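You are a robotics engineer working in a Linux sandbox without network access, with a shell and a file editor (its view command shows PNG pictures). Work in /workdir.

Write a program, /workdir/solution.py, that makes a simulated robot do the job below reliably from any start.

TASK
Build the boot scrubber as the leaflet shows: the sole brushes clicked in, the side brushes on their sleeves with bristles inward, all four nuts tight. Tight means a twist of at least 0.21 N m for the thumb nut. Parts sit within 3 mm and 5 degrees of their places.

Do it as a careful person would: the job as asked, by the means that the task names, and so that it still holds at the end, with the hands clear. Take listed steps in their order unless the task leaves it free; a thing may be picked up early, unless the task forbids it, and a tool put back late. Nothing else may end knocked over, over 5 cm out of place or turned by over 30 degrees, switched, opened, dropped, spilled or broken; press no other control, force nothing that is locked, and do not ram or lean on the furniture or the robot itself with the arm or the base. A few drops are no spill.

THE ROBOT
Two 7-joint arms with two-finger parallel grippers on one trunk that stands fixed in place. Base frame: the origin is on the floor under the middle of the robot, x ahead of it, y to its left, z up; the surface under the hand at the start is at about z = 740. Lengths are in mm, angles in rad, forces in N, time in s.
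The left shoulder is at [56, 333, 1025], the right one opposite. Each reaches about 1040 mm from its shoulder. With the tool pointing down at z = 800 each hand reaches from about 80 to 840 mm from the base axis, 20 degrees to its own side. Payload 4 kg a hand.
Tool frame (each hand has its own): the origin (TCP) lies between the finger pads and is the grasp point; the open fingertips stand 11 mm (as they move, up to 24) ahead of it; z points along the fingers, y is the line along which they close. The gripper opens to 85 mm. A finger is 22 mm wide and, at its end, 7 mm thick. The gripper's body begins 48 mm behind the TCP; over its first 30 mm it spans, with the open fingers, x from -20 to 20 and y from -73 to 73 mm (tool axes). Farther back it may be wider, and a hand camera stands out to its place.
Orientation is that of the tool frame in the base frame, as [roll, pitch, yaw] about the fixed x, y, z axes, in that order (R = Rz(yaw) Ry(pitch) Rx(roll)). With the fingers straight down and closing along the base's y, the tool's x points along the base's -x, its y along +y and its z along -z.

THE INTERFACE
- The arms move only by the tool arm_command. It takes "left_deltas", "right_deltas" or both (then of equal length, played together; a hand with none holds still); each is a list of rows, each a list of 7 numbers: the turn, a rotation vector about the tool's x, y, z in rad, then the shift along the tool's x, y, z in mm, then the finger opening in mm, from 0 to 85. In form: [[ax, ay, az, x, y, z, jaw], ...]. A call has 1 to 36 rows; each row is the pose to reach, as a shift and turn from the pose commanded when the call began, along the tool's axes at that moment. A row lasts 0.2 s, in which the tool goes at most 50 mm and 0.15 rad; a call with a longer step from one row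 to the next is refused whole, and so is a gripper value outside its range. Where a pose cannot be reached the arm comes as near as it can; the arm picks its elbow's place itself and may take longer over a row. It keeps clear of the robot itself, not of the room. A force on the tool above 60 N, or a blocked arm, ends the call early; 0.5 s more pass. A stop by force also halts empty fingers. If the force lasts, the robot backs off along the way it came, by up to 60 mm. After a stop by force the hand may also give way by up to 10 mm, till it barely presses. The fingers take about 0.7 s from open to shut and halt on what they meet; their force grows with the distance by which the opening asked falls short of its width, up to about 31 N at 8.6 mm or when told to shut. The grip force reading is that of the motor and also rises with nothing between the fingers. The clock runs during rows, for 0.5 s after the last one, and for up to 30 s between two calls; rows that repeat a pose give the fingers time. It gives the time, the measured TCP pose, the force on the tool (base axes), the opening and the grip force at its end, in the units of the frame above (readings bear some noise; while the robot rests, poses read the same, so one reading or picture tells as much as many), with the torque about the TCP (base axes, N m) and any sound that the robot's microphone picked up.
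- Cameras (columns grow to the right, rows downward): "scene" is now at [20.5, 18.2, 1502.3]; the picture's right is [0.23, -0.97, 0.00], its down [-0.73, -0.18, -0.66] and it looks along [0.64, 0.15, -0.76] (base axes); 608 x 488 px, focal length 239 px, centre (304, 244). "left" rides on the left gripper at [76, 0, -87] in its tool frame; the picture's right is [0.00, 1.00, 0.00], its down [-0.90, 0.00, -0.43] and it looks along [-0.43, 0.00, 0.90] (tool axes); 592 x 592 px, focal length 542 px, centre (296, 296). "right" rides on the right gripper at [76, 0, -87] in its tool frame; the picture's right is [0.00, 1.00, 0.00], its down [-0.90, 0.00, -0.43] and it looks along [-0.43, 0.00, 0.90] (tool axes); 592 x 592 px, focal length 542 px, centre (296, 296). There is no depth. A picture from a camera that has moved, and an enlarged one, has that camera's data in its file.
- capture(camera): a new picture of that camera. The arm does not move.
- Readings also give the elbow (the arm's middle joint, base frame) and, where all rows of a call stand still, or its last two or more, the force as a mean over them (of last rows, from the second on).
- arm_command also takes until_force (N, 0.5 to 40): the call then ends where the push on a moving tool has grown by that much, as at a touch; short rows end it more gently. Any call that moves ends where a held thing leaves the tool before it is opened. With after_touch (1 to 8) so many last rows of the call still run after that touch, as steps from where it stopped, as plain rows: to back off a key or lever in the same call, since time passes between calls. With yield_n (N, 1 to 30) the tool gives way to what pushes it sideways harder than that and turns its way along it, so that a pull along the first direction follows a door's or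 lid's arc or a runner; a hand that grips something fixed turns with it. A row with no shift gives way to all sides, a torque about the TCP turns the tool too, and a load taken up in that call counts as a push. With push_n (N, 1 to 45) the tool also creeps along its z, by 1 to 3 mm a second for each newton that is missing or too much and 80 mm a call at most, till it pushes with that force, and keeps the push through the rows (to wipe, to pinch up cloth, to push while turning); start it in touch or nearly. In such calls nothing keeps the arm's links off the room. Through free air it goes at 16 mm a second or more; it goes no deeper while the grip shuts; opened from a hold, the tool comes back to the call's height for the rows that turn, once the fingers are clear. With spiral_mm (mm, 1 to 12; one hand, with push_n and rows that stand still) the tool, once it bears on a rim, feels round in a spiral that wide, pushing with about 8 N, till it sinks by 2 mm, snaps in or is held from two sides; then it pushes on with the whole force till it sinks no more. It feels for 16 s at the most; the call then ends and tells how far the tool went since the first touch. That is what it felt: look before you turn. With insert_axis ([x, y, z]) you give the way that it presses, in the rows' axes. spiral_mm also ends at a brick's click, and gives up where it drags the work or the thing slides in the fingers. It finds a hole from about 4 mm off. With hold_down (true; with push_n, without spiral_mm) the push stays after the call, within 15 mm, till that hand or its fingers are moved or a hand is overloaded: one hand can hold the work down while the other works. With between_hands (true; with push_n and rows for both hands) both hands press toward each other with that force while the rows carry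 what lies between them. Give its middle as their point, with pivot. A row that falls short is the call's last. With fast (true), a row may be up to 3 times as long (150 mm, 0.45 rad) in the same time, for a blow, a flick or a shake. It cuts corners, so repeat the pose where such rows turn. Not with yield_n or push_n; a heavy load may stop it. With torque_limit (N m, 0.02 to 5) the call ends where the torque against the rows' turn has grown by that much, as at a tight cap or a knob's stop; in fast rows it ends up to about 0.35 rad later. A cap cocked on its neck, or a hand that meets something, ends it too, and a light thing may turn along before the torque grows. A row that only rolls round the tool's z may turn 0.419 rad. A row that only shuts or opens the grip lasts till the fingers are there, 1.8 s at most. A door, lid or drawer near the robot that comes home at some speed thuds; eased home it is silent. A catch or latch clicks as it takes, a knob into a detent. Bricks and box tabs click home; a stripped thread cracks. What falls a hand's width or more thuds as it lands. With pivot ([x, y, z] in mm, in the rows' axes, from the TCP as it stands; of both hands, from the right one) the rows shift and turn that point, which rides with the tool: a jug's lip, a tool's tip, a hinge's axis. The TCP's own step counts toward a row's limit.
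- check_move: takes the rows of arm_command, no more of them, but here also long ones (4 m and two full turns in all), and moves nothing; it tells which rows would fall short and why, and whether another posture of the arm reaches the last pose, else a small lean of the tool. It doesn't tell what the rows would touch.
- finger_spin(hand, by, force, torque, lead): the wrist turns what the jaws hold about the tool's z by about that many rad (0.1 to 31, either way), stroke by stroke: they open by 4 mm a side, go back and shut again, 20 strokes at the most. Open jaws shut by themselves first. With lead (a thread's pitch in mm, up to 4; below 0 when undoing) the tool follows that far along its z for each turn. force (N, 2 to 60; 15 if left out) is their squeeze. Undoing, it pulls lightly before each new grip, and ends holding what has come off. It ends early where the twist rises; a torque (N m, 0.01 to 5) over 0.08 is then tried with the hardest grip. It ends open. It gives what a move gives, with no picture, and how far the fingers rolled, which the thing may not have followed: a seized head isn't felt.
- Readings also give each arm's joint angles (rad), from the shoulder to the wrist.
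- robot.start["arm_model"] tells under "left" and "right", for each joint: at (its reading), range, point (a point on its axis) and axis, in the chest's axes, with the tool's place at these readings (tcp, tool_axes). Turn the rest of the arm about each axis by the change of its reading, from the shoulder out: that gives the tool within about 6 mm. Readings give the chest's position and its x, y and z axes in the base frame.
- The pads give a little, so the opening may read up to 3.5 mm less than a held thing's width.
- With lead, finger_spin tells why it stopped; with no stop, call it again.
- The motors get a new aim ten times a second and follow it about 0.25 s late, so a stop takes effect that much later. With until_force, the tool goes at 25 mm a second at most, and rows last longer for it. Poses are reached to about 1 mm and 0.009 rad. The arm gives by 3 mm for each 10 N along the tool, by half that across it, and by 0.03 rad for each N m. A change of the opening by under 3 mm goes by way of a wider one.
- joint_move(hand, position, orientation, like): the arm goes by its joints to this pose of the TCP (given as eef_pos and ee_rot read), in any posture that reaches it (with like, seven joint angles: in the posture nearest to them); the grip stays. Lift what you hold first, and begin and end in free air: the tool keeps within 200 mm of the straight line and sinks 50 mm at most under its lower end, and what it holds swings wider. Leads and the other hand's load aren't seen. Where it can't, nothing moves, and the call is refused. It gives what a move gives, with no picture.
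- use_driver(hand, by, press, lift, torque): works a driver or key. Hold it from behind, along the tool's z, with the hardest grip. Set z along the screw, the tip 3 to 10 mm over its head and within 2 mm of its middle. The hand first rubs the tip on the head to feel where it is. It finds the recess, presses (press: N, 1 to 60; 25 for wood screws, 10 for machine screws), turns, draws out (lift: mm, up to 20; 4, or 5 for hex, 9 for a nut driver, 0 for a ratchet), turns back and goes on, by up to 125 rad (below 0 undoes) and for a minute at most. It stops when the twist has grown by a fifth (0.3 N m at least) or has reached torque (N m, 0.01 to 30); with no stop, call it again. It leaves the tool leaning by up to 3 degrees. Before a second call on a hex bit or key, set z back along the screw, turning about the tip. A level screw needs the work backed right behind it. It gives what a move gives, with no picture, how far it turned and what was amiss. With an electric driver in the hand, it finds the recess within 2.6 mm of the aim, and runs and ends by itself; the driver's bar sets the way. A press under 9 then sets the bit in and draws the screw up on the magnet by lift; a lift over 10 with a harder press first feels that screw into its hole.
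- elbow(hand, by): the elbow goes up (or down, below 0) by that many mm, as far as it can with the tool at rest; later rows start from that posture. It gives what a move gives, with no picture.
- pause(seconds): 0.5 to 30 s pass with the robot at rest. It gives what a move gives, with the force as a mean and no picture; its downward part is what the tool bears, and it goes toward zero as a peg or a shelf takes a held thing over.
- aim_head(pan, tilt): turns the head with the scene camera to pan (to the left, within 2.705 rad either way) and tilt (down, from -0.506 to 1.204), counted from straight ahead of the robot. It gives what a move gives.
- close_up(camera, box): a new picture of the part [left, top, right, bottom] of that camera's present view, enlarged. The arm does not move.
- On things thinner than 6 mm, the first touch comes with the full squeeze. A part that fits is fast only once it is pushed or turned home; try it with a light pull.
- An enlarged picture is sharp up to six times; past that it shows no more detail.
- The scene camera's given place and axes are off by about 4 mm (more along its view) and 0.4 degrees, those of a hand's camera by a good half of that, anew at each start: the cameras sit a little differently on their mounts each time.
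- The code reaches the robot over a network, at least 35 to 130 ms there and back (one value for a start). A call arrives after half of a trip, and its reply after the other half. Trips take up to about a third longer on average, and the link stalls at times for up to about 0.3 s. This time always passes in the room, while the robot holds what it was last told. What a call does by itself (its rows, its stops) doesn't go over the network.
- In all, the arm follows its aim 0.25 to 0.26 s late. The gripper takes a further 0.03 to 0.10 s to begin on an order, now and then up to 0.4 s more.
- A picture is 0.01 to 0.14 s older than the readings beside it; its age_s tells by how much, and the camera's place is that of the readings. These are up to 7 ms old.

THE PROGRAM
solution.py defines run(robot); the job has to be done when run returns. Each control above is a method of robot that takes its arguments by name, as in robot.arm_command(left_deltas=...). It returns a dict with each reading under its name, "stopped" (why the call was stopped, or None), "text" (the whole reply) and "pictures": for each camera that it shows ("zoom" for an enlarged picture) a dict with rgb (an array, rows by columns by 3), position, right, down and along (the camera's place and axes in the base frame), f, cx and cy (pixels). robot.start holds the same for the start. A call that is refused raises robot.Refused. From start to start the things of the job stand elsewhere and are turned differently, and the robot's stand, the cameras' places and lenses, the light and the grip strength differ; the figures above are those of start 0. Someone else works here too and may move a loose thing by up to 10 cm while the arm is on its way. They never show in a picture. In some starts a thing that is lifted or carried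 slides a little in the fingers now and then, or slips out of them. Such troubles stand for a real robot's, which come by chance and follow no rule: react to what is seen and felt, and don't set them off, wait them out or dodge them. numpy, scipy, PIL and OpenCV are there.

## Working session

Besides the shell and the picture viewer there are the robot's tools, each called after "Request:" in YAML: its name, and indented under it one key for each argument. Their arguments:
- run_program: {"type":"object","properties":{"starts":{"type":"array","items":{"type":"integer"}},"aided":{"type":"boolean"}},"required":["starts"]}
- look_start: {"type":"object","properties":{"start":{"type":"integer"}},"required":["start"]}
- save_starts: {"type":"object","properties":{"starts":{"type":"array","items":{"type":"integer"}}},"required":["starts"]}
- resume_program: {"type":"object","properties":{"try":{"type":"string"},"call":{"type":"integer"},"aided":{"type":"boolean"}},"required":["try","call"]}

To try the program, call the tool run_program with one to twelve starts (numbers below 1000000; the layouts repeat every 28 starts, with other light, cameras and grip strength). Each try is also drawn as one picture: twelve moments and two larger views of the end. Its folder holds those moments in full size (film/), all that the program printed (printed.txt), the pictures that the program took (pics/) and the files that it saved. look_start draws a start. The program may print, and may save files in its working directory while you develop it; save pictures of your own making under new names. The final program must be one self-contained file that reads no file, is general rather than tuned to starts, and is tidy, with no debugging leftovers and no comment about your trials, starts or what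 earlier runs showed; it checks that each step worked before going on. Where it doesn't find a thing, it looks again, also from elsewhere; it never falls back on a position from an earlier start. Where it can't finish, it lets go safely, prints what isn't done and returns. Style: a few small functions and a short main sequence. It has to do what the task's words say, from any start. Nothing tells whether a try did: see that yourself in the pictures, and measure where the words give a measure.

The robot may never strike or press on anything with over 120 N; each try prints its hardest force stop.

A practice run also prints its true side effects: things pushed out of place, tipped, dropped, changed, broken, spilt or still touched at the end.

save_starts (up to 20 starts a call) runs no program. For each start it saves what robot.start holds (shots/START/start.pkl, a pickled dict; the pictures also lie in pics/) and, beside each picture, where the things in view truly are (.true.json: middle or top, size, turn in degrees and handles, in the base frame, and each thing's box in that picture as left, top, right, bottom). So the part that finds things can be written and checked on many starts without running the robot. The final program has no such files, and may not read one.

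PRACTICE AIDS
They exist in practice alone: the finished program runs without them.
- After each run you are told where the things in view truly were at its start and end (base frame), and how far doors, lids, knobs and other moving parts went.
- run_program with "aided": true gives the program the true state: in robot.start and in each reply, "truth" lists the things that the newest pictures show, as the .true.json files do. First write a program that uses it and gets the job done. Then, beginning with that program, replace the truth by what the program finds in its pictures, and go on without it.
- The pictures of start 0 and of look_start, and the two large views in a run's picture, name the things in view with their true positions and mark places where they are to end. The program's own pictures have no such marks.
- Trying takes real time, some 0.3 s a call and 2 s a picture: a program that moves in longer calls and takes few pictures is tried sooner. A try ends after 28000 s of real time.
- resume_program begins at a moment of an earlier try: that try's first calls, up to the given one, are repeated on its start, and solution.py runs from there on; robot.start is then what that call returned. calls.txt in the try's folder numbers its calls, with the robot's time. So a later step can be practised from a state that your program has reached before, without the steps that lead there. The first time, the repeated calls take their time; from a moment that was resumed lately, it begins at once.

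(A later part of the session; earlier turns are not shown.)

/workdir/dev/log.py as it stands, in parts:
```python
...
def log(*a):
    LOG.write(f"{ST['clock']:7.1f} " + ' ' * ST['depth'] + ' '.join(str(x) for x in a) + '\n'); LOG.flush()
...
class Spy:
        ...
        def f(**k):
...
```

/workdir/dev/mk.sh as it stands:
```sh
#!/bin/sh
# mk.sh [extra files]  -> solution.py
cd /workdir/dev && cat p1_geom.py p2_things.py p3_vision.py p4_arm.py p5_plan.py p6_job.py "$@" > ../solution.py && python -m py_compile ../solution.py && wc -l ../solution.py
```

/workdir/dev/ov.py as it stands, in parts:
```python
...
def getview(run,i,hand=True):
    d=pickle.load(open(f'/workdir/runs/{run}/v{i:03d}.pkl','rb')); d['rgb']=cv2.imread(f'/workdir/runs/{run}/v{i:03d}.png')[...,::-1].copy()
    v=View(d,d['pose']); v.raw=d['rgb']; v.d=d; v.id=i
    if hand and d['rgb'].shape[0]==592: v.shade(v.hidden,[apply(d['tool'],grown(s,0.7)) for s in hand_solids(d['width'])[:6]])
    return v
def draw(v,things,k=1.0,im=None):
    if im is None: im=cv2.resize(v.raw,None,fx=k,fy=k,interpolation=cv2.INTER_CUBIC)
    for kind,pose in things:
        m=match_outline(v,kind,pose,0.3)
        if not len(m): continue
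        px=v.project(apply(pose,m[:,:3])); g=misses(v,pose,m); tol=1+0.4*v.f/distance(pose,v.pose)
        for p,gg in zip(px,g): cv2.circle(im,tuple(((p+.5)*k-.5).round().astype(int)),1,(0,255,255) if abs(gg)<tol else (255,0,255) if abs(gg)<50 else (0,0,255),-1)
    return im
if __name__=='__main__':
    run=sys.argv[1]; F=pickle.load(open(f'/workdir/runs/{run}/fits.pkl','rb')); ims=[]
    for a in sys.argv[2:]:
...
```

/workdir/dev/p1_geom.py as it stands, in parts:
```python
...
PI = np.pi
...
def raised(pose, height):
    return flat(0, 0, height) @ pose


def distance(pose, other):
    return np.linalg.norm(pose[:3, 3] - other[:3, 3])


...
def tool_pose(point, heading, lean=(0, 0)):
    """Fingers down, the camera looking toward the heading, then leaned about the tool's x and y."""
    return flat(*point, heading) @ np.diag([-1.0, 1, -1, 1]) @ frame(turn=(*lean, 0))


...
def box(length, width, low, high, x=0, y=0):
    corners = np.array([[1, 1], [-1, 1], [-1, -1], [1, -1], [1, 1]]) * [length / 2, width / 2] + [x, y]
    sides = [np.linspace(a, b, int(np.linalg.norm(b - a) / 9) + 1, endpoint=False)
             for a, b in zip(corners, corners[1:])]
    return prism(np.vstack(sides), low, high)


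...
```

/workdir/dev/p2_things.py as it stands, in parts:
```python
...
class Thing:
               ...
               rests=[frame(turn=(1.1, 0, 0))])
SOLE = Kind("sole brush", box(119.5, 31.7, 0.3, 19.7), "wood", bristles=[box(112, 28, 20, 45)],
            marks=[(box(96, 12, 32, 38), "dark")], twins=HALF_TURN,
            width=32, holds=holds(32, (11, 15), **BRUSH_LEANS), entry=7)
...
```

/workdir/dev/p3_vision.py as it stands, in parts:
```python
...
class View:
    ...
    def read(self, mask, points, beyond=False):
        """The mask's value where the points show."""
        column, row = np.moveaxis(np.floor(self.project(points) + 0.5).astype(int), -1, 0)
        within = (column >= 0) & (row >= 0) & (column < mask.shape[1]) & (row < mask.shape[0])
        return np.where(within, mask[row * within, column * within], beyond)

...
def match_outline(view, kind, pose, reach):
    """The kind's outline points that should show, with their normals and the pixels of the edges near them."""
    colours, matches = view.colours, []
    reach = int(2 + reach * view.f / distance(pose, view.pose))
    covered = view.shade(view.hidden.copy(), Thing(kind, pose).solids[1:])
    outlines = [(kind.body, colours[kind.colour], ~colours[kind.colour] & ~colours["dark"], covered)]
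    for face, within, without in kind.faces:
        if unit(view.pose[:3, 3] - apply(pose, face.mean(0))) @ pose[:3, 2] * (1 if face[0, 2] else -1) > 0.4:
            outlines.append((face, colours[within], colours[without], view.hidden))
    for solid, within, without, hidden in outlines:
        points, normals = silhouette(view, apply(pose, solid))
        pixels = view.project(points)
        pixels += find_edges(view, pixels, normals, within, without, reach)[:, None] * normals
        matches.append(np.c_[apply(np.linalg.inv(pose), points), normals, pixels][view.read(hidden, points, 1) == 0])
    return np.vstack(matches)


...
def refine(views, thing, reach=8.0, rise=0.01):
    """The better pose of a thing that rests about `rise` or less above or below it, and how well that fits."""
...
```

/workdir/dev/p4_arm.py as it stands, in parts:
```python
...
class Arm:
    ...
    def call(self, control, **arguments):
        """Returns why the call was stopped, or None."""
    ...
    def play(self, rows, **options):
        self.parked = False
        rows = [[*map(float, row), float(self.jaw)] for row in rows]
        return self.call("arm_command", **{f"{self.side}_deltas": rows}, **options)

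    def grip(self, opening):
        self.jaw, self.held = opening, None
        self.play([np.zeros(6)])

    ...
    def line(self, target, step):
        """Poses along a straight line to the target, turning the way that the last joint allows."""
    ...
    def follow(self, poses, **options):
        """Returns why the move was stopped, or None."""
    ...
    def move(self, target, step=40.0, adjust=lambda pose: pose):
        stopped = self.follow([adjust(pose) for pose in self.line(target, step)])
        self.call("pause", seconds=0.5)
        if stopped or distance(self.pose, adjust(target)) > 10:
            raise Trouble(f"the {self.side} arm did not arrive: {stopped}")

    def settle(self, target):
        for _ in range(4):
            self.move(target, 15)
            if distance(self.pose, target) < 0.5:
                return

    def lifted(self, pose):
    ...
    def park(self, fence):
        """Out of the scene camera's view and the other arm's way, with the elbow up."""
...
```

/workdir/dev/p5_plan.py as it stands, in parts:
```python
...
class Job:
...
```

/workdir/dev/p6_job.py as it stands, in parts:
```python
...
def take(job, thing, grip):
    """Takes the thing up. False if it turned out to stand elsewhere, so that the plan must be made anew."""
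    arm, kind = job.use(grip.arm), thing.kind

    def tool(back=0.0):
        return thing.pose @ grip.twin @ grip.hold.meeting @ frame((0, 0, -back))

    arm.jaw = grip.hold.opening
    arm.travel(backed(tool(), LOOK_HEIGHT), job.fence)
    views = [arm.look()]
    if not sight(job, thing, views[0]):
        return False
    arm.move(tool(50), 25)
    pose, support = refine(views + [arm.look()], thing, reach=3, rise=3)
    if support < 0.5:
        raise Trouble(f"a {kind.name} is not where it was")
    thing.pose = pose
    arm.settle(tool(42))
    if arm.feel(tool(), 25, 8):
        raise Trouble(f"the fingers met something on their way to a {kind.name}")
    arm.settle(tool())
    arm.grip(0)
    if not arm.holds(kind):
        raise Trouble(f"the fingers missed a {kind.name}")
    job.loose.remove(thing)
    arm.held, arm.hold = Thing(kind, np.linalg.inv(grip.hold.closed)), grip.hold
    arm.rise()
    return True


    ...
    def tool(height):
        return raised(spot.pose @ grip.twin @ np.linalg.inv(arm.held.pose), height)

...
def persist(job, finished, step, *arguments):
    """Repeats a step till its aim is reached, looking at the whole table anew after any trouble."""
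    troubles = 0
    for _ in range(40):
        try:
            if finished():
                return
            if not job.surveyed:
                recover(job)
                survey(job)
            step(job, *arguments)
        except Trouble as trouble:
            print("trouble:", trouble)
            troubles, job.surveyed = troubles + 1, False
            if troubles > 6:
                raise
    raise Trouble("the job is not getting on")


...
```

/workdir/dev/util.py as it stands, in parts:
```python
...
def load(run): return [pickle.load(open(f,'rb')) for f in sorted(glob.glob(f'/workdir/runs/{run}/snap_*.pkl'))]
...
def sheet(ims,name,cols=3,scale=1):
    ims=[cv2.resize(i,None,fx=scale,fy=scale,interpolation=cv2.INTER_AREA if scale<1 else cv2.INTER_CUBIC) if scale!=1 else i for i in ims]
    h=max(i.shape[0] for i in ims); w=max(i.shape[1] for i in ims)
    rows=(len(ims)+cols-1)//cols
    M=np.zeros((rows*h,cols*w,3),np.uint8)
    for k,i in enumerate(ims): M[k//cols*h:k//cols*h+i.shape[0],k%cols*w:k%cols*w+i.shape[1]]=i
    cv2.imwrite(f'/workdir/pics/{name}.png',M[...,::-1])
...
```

View /workdir/pics/ov.png

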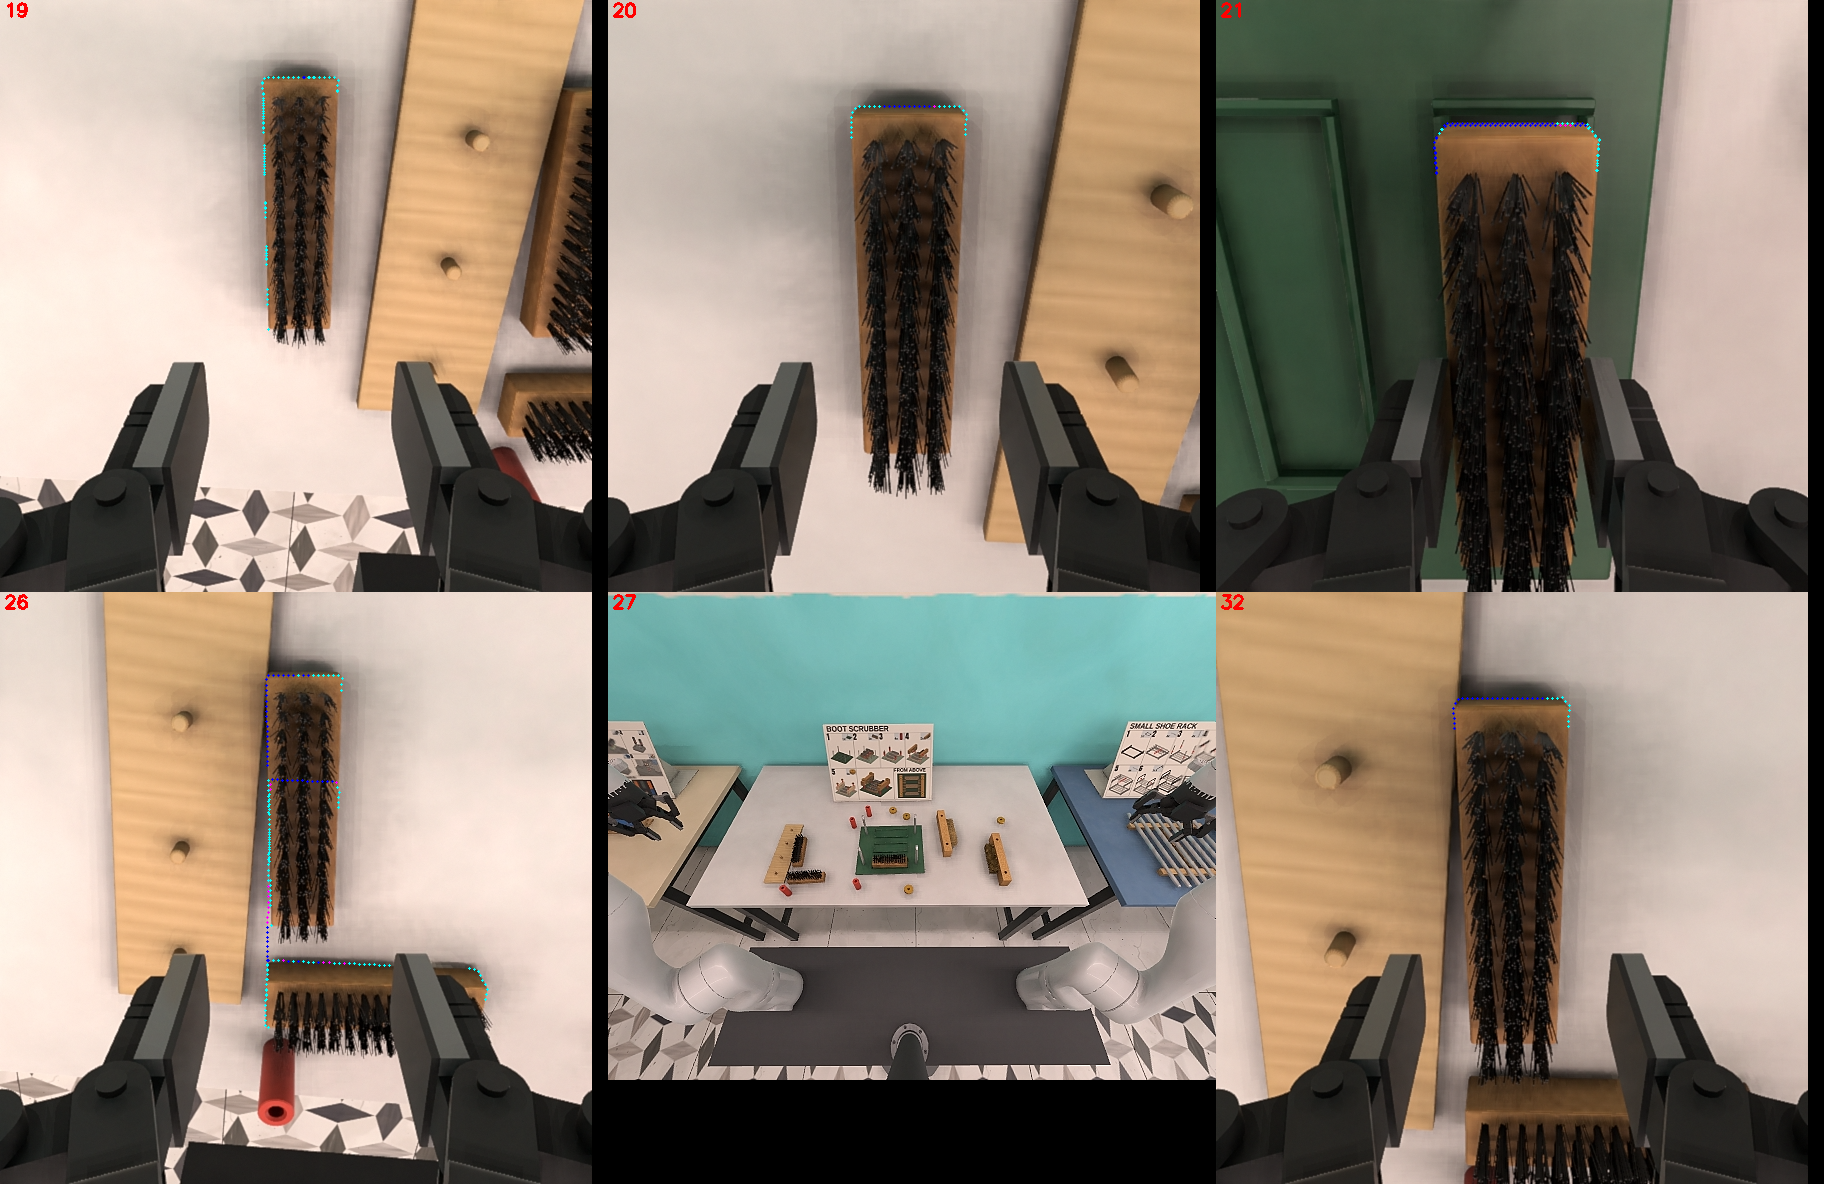

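```bash
cd /workdir && cat > dev/e4.py <<'EOF'

import builtins
np.set_printoptions(precision=2, suppress=True, linewidth=200)
def run(robot):
    F=open('log.txt','w')
    def P(*a): print(*a,file=F,flush=True)
    job=Job(robot); arm=job.arms[0]; job.arms[1].park(1e9); arm.park(1e9)
    def err(t):
        p=arm.pose; d=p[:3,:3]@t[:3,:3].T
        return f"{p[:3,3]-t[:3,3]} {np.degrees(cv2.Rodrigues(d)[0].ravel())}"
    rng=np.random.default_rng(0)
    cmd=None
    for trial in range(4):
        t=tool_pose((450+rng.uniform(-50,150),200+rng.uniform(-150,150),1000),PI+rng.uniform(-1.5,1.5))
        arm.follow(arm.line(t,40)); P('travel',err(t))
        for k in range(3): arm.call('pause',seconds=0.5); P('  pause',err(t))
        cmd=t.copy()
        def go(tt,n=1,**o):
            nonlocal cmd
            d=np.linalg.inv(cmd)@tt
            arm.play([np.r_[cv2.Rodrigues(d[:3,:3])[0].ravel(),d[:3,3]]*min(1,(k+1)/n) for k in range(n)],**o); cmd=tt
        t=raised(t,-60); go(t,3); P(' down',err(t))
        for k in range(2): arm.call('pause',seconds=0.5); P('  pause',err(t))
        go(t); P(' zero',err(t)); arm.call('pause',seconds=0.5); P('  pause',err(t))
        t=raised(t,-10); go(t,8,until_force=8); P(' feel',err(t)); arm.call('pause',seconds=0.5); P('  pause',err(t))
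        for k in range(3):
            go(cmd@np.linalg.inv(arm.pose)@t); P(' corr',err(t)); arm.call('pause',seconds=0.5); P('  pause',err(t))
        t=raised(t,-10); go(raised(cmd,-10),8,until_force=8); P(' feel',err(t)); arm.call('pause',seconds=0.5); P('  pause',err(t))
        t=raised(t,-10); go(raised(cmd,-10),8); P(' slow',err(t)); arm.call('pause',seconds=0.5); P('  pause',err(t))
    P(arm.reply['text'])
EOF
dev/mk.sh e4.py
```

```text
1113 ../solution.py
```

Request:
run_program:
  starts: [0]
  aided: true

```text
start 0: the program ran to its end; ended at 135 s after 95 calls; force stops 0; side effects: none; picture: runs/010_start0/film.png
truly, at the start (base frame, mm): scrubber plate middle [500.0, 72.0, 799.0], turned -88.0 degrees; side brush middle [562.0, -142.0, 762.0], turned -176.0 degrees; side brush middle [447.0, -302.0, 762.0], turned 0.0 degrees; spacer sleeve middle [348.0, 174.0, 765.0], turned 147.0 degrees; spacer sleeve middle [665.0, 168.0, 765.0], turned 142.0 degrees; spacer sleeve middle [326.0, 400.0, 765.0], turned 125.0 degrees; spacer sleeve middle [606.0, 222.0, 765.0], turned 77.0 degrees; sole brush middle [378.0, 351.0, 762.0], turned 94.0 degrees; sole brush middle [484.0, 403.0, 762.0], turned -174.0 degrees; sole brush middle [479.0, 537.0, 762.0], turned 4.0 degrees; thumb nut middle [336.0, 4.0, 748.0], turned 37.0 degrees; thumb nut middle [684.0, 71.0, 748.0], turned -142.0 degrees; thumb nut middle [630.0, -364.0, 748.0], turned 35.0 degrees; thumb nut middle [651.0, 15.0, 748.0], turned -16.0 degrees
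truly, at the end (base frame, mm): scrubber plate middle [500.0, 72.0, 799.0], turned -88.0 degrees; side brush middle [562.0, -142.0, 762.0], turned -176.0 degrees; side brush middle [447.0, -302.0, 762.0], turned 0.0 degrees; spacer sleeve middle [348.0, 174.0, 765.0], turned 147.0 degrees; spacer sleeve middle [665.0, 168.0, 765.0], turned 142.0 degrees; spacer sleeve middle [326.0, 400.0, 765.0], turned 125.0 degrees; spacer sleeve middle [606.0, 222.0, 765.0], turned 77.0 degrees; sole brush middle [378.0, 351.0, 762.0], turned 94.0 degrees; sole brush middle [484.0, 403.0, 762.0], turned -174.0 degrees; sole brush middle [479.0, 537.0, 762.0], turned 4.0 degrees; thumb nut middle [336.0, 4.0, 748.0], turned 37.0 degrees; thumb nut middle [684.0, 71.0, 748.0], turned -142.0 degrees; thumb nut middle [630.0, -364.0, 748.0], turned 35.0 degrees; thumb nut middle [651.0, 15.0, 748.0], turned -16.0 degrees; leaflet middle [838.0, 120.0, 873.0], turned -89.0 degrees
```

```bash
cd /workdir && cat runs/010_start0/log.txt; grep -n "held thing" runs/009_start0/calls.txt | head -3
```

```text
travel [ 1.11  0.26 -1.  ] [0.5  0.13 0.18]
  pause [ 1.21  0.46 -1.3 ] [ 0.3  -0.03  0.29]
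  pause [ 1.21  0.46 -1.2 ] [0.29 0.02 0.29]
  pause [ 1.21  0.46 -1.2 ] [0.29 0.02 0.29]
 down [ 0.61  0.16 -1.4 ] [0.29 0.02 0.29]
  pause [ 0.71  0.36 -0.9 ] [ 0.3  -0.03  0.29]
  pause [ 0.71  0.36 -1.  ] [0.29 0.02 0.29]
 zero [ 0.71  0.36 -1.  ] [0.29 0.02 0.29]
  pause [ 0.71  0.36 -1.  ] [0.29 0.02 0.29]
 feel [ 1.01  0.26 -2.  ] [0.29 0.02 0.29]
  pause [ 1.11  0.26 -1.6 ] [ 0.3  -0.03  0.29]
 corr [0.01 0.16 0.8 ] [-0.15 -0.12 -0.22]
  pause [0.01 0.06 0.5 ] [-0.15 -0.12 -0.22]
 corr [ 0.31  0.26 -0.7 ] [-0.15 -0.12 -0.22]
  pause [ 0.31  0.16 -0.7 ] [-0.15 -0.12 -0.22]
 corr [ 0.21 -0.04  0.3 ] [ 0.3  -0.03  0.29]
  pause [ 0.11 -0.24  0.3 ] [ 0.3  -0.03  0.29]
 feel [-0.09 -0.04 -0.1 ] [0.28 0.08 0.29]
  pause [ 0.01 -0.04  0.1 ] [ 0.3  -0.03  0.29]
 slow [-0.79 -0.54  0.3 ] [0.28 0.08 0.29]
  pause [-0.69 -0.54  0.5 ] [ 0.3  -0.03  0.29]
travel [ 0.49  0.52 -0.5 ] [-0.17  0.4   0.16]
  pause [ 0.59  0.52 -0.4 ] [-0.15  0.27  0.04]
  pause [ 0.49  0.52 -0.5 ] [-0.15  0.27  0.04]
  pause [ 0.49  0.52 -0.5 ] [-0.15  0.27  0.04]
 down [ 1.69  0.02 -0.8 ] [-0.17  0.4   0.04]
  pause [ 1.79 -0.08  0.  ] [-0.15  0.27  0.04]
  pause [ 1.79 -0.08 -0.1 ] [-0.15  0.27  0.04]
 zero [ 1.79  0.02 -0.1 ] [-0.15  0.27  0.04]
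  pause [ 1.79 -0.08  0.  ] [-0.15  0.27  0.04]
 feel [ 0.49  0.12 -0.4 ] [-0.15  0.27  0.04]
  pause [ 0.49  0.22 -0.2 ] [-0.15  0.27  0.04]
 corr [ 0.19  0.12 -0.4 ] [-0.07 -0.19  0.04]
  pause [ 0.39  0.22 -0.2 ] [-0.1  -0.3   0.04]
 corr [-0.41  0.32 -0.2 ] [0.38 0.39 0.04]
  pause [-0.41  0.22 -0.1 ] [0.38 0.39 0.04]
 corr [-0.41 -0.78  0.  ] [-0.07 -0.19  0.04]
  pause [-0.21 -0.68  0.2 ] [-0.07 -0.19  0.04]
 feel [-0.01 -0.88  0.5 ] [-0.07 -0.19  0.04]
  pause [ 0.09 -0.88  0.7 ] [-0.07 -0.19  0.04]
 slow [-0.11 -0.38  0.3 ] [-0.07 -0.19  0.04]
  pause [-0.11 -0.48  0.4 ] [-0.07 -0.19  0.04]
travel [ 0.27 -0.65  0.6 ] [-0.1   0.1  -0.51]
  pause [-0.03 -0.45  0.4 ] [-0.11  0.1  -0.28]
  pause [-0.03 -0.45  0.4 ] [-0.11  0.1  -0.28]
  pause [-0.03 -0.45  0.4 ] [-0.11  0.1  -0.28]
 down [ 0.07 -0.05  0.  ] [-0.11  0.1  -0.28]
  pause [-0.03  0.05  0.  ] [-0.11  0.1  -0.28]
  pause [-0.03  0.05 -0.1 ] [-0.11  0.1  -0.28]
 zero [-0.03  0.05 -0.1 ] [-0.11  0.1  -0.28]
  pause [-0.03  0.05  0.  ] [-0.11  0.1  -0.28]
 feel [-0.43 -0.35  0.4 ] [-0.11  0.1  -0.28]
  pause [-0.53 -0.25  0.4 ] [-0.11  0.1  -0.28]
 corr [0.57 0.85 0.5 ] [-0.11  0.1   0.18]
  pause [0.57 0.85 0.4 ] [-0.11  0.1   0.18]
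 corr [-0.03 -0.25 -0.4 ] [-0.05 -0.3  -0.28]
  pause [-0.03 -0.15 -0.5 ] [-0.06 -0.24 -0.11]
 corr [-0.03 -0.15 -0.4 ] [-0.06 -0.24 -0.11]
  pause [-0.03 -0.15 -0.4 ] [-0.06 -0.24 -0.11]
 feel [-0.83 -0.35 -0.3 ] [ 0.06 -0.22 -0.11]
  pause [-0.63 -0.45 -0.1 ] [-0.06 -0.24 -0.11]
 slow [-0.13 -0.45 -0.1 ] [-0.06 -0.24 -0.11]
  pause [-0.13 -0.35 -0.1 ] [-0.06 -0.24 -0.11]
travel [ 1.19 -0.26 -0.9 ] [-0.01  0.09  0.16]
  pause [ 1.09 -0.36 -0.5 ] [-0.01  0.09  0.27]
  pause [ 1.09 -0.46 -0.6 ] [-0.01  0.09  0.27]
  pause [ 1.09 -0.46 -0.6 ] [-0.01  0.09  0.27]
 down [ 0.19 -0.46 -0.6 ] [-0.02  0.21  0.27]
  pause [ 0.29 -0.26  0.2 ] [-0.01  0.09  0.27]
  pause [ 0.29 -0.36  0.1 ] [-0.01  0.09  0.27]
 zero [ 0.29 -0.36  0.1 ] [-0.01  0.09  0.27]
  pause [ 0.29 -0.36  0.1 ] [-0.01  0.09  0.27]
 feel [-0.01 -0.36 -0.6 ] [-0.01  0.09  0.27]
  pause [-0.01 -0.46 -0.3 ] [-0.01  0.09  0.27]
 corr [-0.41  0.74 -0.2 ] [-0.01  0.09 -0.24]
  pause [-0.31  0.74 -0.3 ] [-0.01  0.09 -0.24]
 corr [ 0.99 -0.56  0.5 ] [-0.01  0.09 -0.13]
  pause [ 0.89 -0.56  0.3 ] [-0.01  0.09 -0.18]
 corr [-0.41  0.24 -0.6 ] [-0.01  0.09  0.27]
  pause [-0.41  0.14 -0.7 ] [-0.01  0.09  0.27]
 feel [-0.31  0.04 -0.7 ] [-0.01  0.09  0.27]
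  pause [-0.21  0.14 -0.4 ] [-0.01  0.09  0.27]
 slow [-0.21  0.04  0.  ] [-0.01  0.09  0.39]
  pause [-0.11  0.04  0.4 ] [-0.01  0.09  0.27]
clock: 134.6
left_eef_pos: [586.9, 294.8, 910.4]
left_ee_rot: [3.14, 0.0, -1.487]
left_contact_force: [-0.3, 0.1, 0.9]
left_mean force: [-0.13, 0.21, 0.03]
left_torque: [-0.02, -0.01, 0.02]
left_width: 85.3
left_finger_force: 0.1
left_joint angles: [-0.422, 0.838, -0.958, 1.389, 0.689, 1.267, 0.906]
left_elbow: [337.4, 465.1, 1311.2]
right_eef_pos: [399.6, -640.1, 1000.2]
right_ee_rot: [3.14, 0.005, -0.742]
right_contact_force: [-0.5, 1.2, 1.0]
right_mean force: [-0.04, -0.08, 0.08]
right_torque: [0.03, 0.02, 0.0]
right_width: 85.1
right_finger_force: 0.1
right_joint angles: [-0.651, 0.4, 0.133, 1.506, -0.052, 1.244, 0.049]
right_elbow: [186.7, -433.1, 1411.7]
chest position: [-0.0, -0.0, 1024.9]
chest axes: [[1.0, 0.0, 0.0], [0.0, 1.0, 0.0], [0.0, 0.0, 1.0]]
head pan, tilt: [0.234, 0.857]
```

```bash
cd /workdir
python - <<'EOF'
import re
p='/workdir/dev/p3_vision.py'; s=open(p).read()
s=s.replace('''    outlines = [(kind.body, colours[kind.colour], ~colours[kind.colour] & ~colours["dark"], covered)]''','''    outlines = [(kind.body, colours[kind.colour], 1 - 0.6 * (colours[kind.colour] | colours["dark"]), covered)]''')
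open(p,'w').write(s)
p='/workdir/dev/p2_things.py'; s=open(p).read()
s=s.replace("bristles=[box(112, 28, 20, 45)]","bristles=[box(110, 25, 20, 45)]")
open(p,'w').write(s)
EOF
cat > dev/t.py <<'EOF'
import sys; sys.argv=['x']
exec(open('/workdir/dev/ov.py').read().split("if __name__")[0])
run='009_start0'; F=pickle.load(open(f'/workdir/runs/{run}/fits.pkl','rb')); ims=[]
for i in (19,20,21,26,31,32):
    v=getview(run,i); fs=[f for f in F if i in f['ids']]; f=max(fs,key=lambda f:f['sup']) if i!=21 else fs[0]
    p0=f['poses'][f['ids'].index(i)]
    p,s=refine([v],Thing(SOLE,p0),3,2); print(i,p[:3,3],p[:3,3]-p0[:3,3],round(s,2))
    ims.append(draw(v,[(SOLE,p)],2)[:700,300:900])
sheet(ims,'ov',3)
EOF
python dev/t.py
```

```text
19 [478.88 536.9  740.09] [ 0.05 -0.02  0.27] 1.0
20 [478.41 536.92 739.89] [-0.39  0.    0.19] 0.92
21 [433.49  69.15 771.1 ] [ 0.14 -0.58 -0.02] 0.98
26 [377.8  350.92 739.44] [-0.21 -0.04 -0.04] 0.81
31 [377.63 351.14 739.12] [-0.1  -0.02 -0.17] 0.94
32 [481.72 402.38 740.16] [-2.16 -0.4  -1.  ] 0.94
```

View /workdir/pics/ov.png

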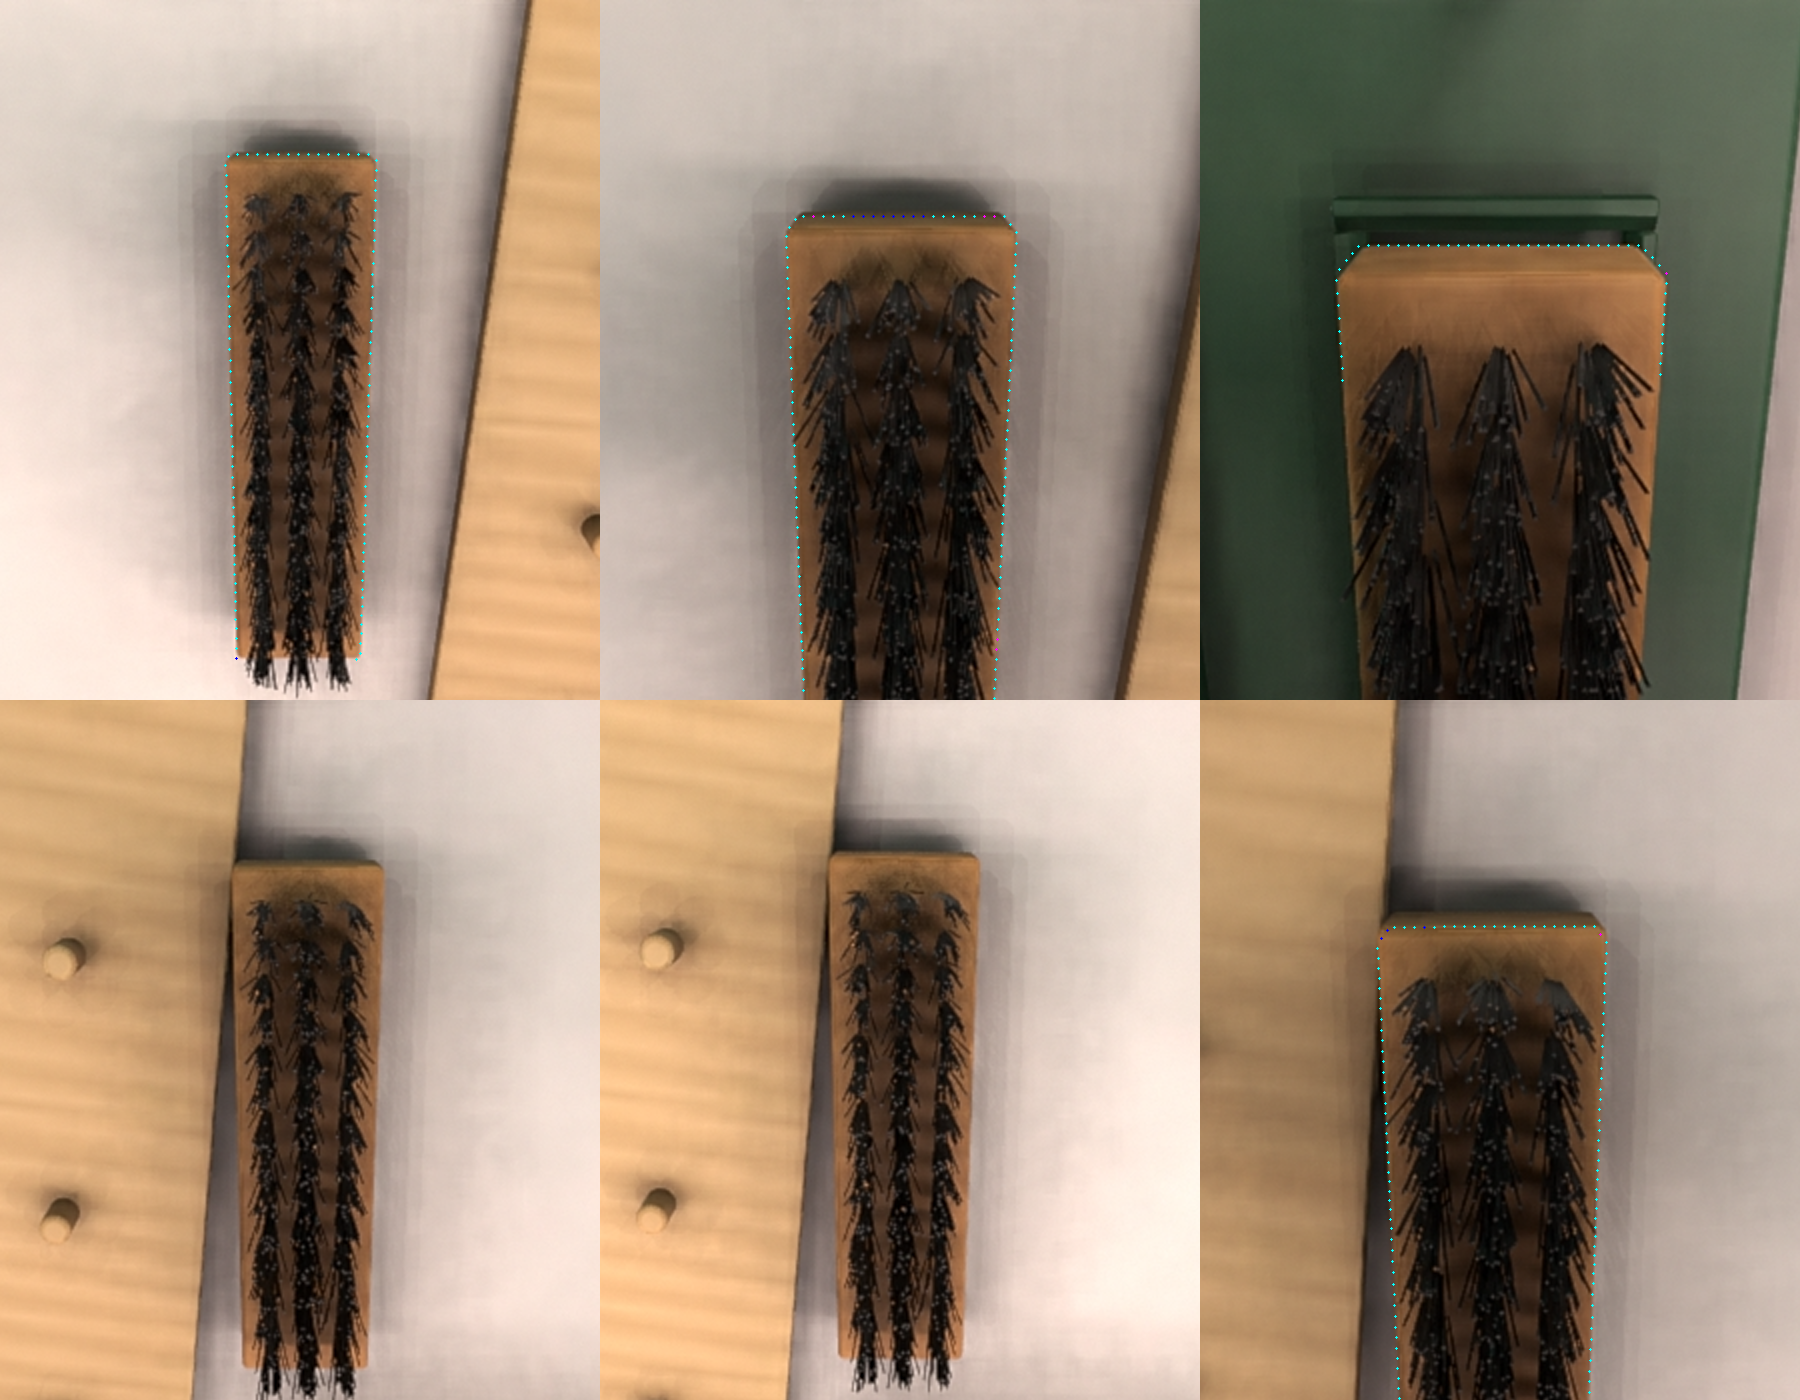

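```bash
cd /workdir && python - <<'EOF'
p='/workdir/dev/p3_vision.py'; s=open(p).read()
s=s.replace('''1 - 0.6 * (colours[kind.colour] | colours["dark"]), covered)]''','''np.where(colours[kind.colour], 0.25, 1 - 0.4 * colours["dark"]), covered)]''')
open(p,'w').write(s)
p='/workdir/dev/p4_arm.py'; s=open(p).read()
s=s.replace('''    def settle(self, target):
        for _ in range(4):
            self.move(target, 15)
            if distance(self.pose, target) < 0.5:
                return
''','''    def settle(self, target, slack=0.6):
        for _ in range(4):
            if np.linalg.norm((self.pose - target)[:3, 3] * [1, 1, 0.4]) > slack:
                self.move(target, 15)
''')
open(p,'w').write(s)
p='/workdir/dev/p6_job.py'; s=open(p).read()
s=s.replace('''    arm.settle(tool(42))
''','''    arm.settle(tool(42), 1.2)
''').replace('''    arm.settle(tool())
    arm.grip(0)''','''    arm.settle(tool(), 1.2)
    arm.grip(0)''')
s=s.replace("if troubles > 6:","if troubles > 3:")
open(p,'w').write(s)
EOF
cat > dev/lg.sh <<'EOF'
#!/bin/sh
# lg.sh RUN : short log
grep -v '\. #\|     <\|detect\|> check_plate\|> recover\|> measure' /workdir/runs/$1/log.txt | cut -c1-${2:-150}
EOF
chmod +x dev/lg.sh; dev/mk.sh log.py
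```

```text
1153 ../solution.py
```

Request:
run_program:
  starts: [0,2]
  aided: true

```text
start 0: the program ran to its end; ended at 399 s after 242 calls; force stops 0; side effects: sole brush is still touched; picture: runs/011_start0/film.png
truly, at the start (base frame, mm): scrubber plate middle [500.0, 72.0, 799.0], turned -88.0 degrees; side brush middle [562.0, -142.0, 762.0], turned -176.0 degrees; side brush middle [447.0, -302.0, 762.0], turned 0.0 degrees; spacer sleeve middle [348.0, 174.0, 765.0], turned 147.0 degrees; spacer sleeve middle [665.0, 168.0, 765.0], turned 142.0 degrees; spacer sleeve middle [326.0, 400.0, 765.0], turned 125.0 degrees; spacer sleeve middle [606.0, 222.0, 765.0], turned 77.0 degrees; sole brush middle [378.0, 351.0, 762.0], turned 94.0 degrees; sole brush middle [484.0, 403.0, 762.0], turned -174.0 degrees; sole brush middle [479.0, 537.0, 762.0], turned 4.0 degrees; thumb nut middle [336.0, 4.0, 748.0], turned 37.0 degrees; thumb nut middle [684.0, 71.0, 748.0], turned -142.0 degrees; thumb nut middle [630.0, -364.0, 748.0], turned 35.0 degrees; thumb nut middle [651.0, 15.0, 748.0], turned -16.0 degrees
truly, at the end (base frame, mm): scrubber plate middle [500.0, 72.0, 799.0], turned -88.0 degrees; side brush middle [562.0, -142.0, 762.0], turned -176.0 degrees; side brush middle [447.0, -302.0, 762.0], turned 0.0 degrees; spacer sleeve middle [348.0, 174.0, 765.0], turned 147.0 degrees; spacer sleeve middle [665.0, 168.0, 765.0], turned 142.0 degrees; spacer sleeve middle [326.0, 400.0, 765.0], turned 125.0 degrees; spacer sleeve middle [606.0, 222.0, 765.0], turned 77.0 degrees; sole brush middle [408.0, 649.0, 981.0], turned -138.0 degrees; sole brush middle [566.0, 74.0, 772.0], turned 92.0 degrees;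 sole brush middle [434.0, 70.0, 772.0], turned -89.0 degrees; thumb nut middle [336.0, 4.0, 748.0], turned 37.0 degrees; thumb nut middle [684.0, 71.0, 748.0], turned -142.0 degrees; thumb nut middle [630.0, -364.0, 748.0], turned 35.0 degrees; thumb nut middle [651.0, 15.0, 748.0], turned -16.0 degrees
trouble: a sole brush would not go into its place
trouble: a sole brush is not where it was
trouble: a sole brush has shifted too far in the fingers
trouble: a sole brush has shifted too far in the fingers
Not done: ['sole brush', 'sleeve', 'sleeve', 'sleeve', 'sleeve', 'side brush', 'side brush', 'nut', 'nut', 'nut', 'nut'] 4 nuts not tight

start 2: the program ran to its end; ended at 1552 s after 602 calls; force stops 0; side effects: none; picture: runs/011_start2/film.png
truly, at the start (base frame, mm): scrubber plate middle [436.0, -158.0, 799.0], turned 95.0 degrees; side brush middle [674.0, -198.0, 762.0], turned -82.0 degrees; side brush middle [792.0, -395.0, 762.0], turned 112.0 degrees; spacer sleeve middle [469.0, 23.0, 765.0], turned -150.0 degrees; spacer sleeve middle [408.0, 136.0, 765.0], turned 148.0 degrees; spacer sleeve middle [567.0, 176.0, 765.0], turned 178.0 degrees; spacer sleeve middle [706.0, 125.0, 765.0], turned -129.0 degrees; sole brush middle [338.0, 192.0, 762.0], turned 105.0 degrees; sole brush middle [478.0, 123.0, 762.0], turned 93.0 degrees; sole brush middle [638.0, 23.0, 762.0], turned 86.0 degrees; thumb nut middle [593.0, -212.0, 748.0], turned -48.0 degrees; thumb nut middle [416.0, -398.0, 748.0], turned -24.0 degrees; thumb nut middle [411.0, -455.0, 748.0], turned 60.0 degrees; thumb nut middle [524.0, -345.0, 748.0], turned -88.0 degrees; leaflet middle [848.0, -41.0, 873.0], turned -91.0 degrees
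truly, at the end (base frame, mm): scrubber plate middle [436.0, -158.0, 799.0], turned 95.0 degrees; side brush middle [429.0, -80.0, 821.0], turned -175.0 degrees; side brush middle [443.0, -236.0, 821.0], turned 5.0 degrees; spacer sleeve middle [493.0, -60.0, 774.0], turned -144.0 degrees; spacer sleeve middle [362.0, -72.0, 774.0], turned 109.0 degrees; spacer sleeve middle [379.0, -256.0, 774.0], turned 120.0 degrees; spacer sleeve middle [510.0, -243.0, 774.0], turned -175.0 degrees; sole brush middle [371.0, -164.0, 772.0], turned 95.0 degrees; sole brush middle [436.0, -158.0, 772.0], turned 95.0 degrees; sole brush middle [502.0, -152.0, 772.0], turned 95.0 degrees; thumb nut middle [510.0, -243.0, 851.0], turned -94.0 degrees; thumb nut middle [494.0, -60.0, 851.0], turned 61.0 degrees; thumb nut middle [379.0, -255.0, 851.0], turned 123.0 degrees; thumb nut middle [362.0, -72.0, 851.0], turned -81.0 degrees; shoe nozzle middle [590.0, 925.0, 793.0], turned -90.0 degrees
The boot scrubber is built.
```

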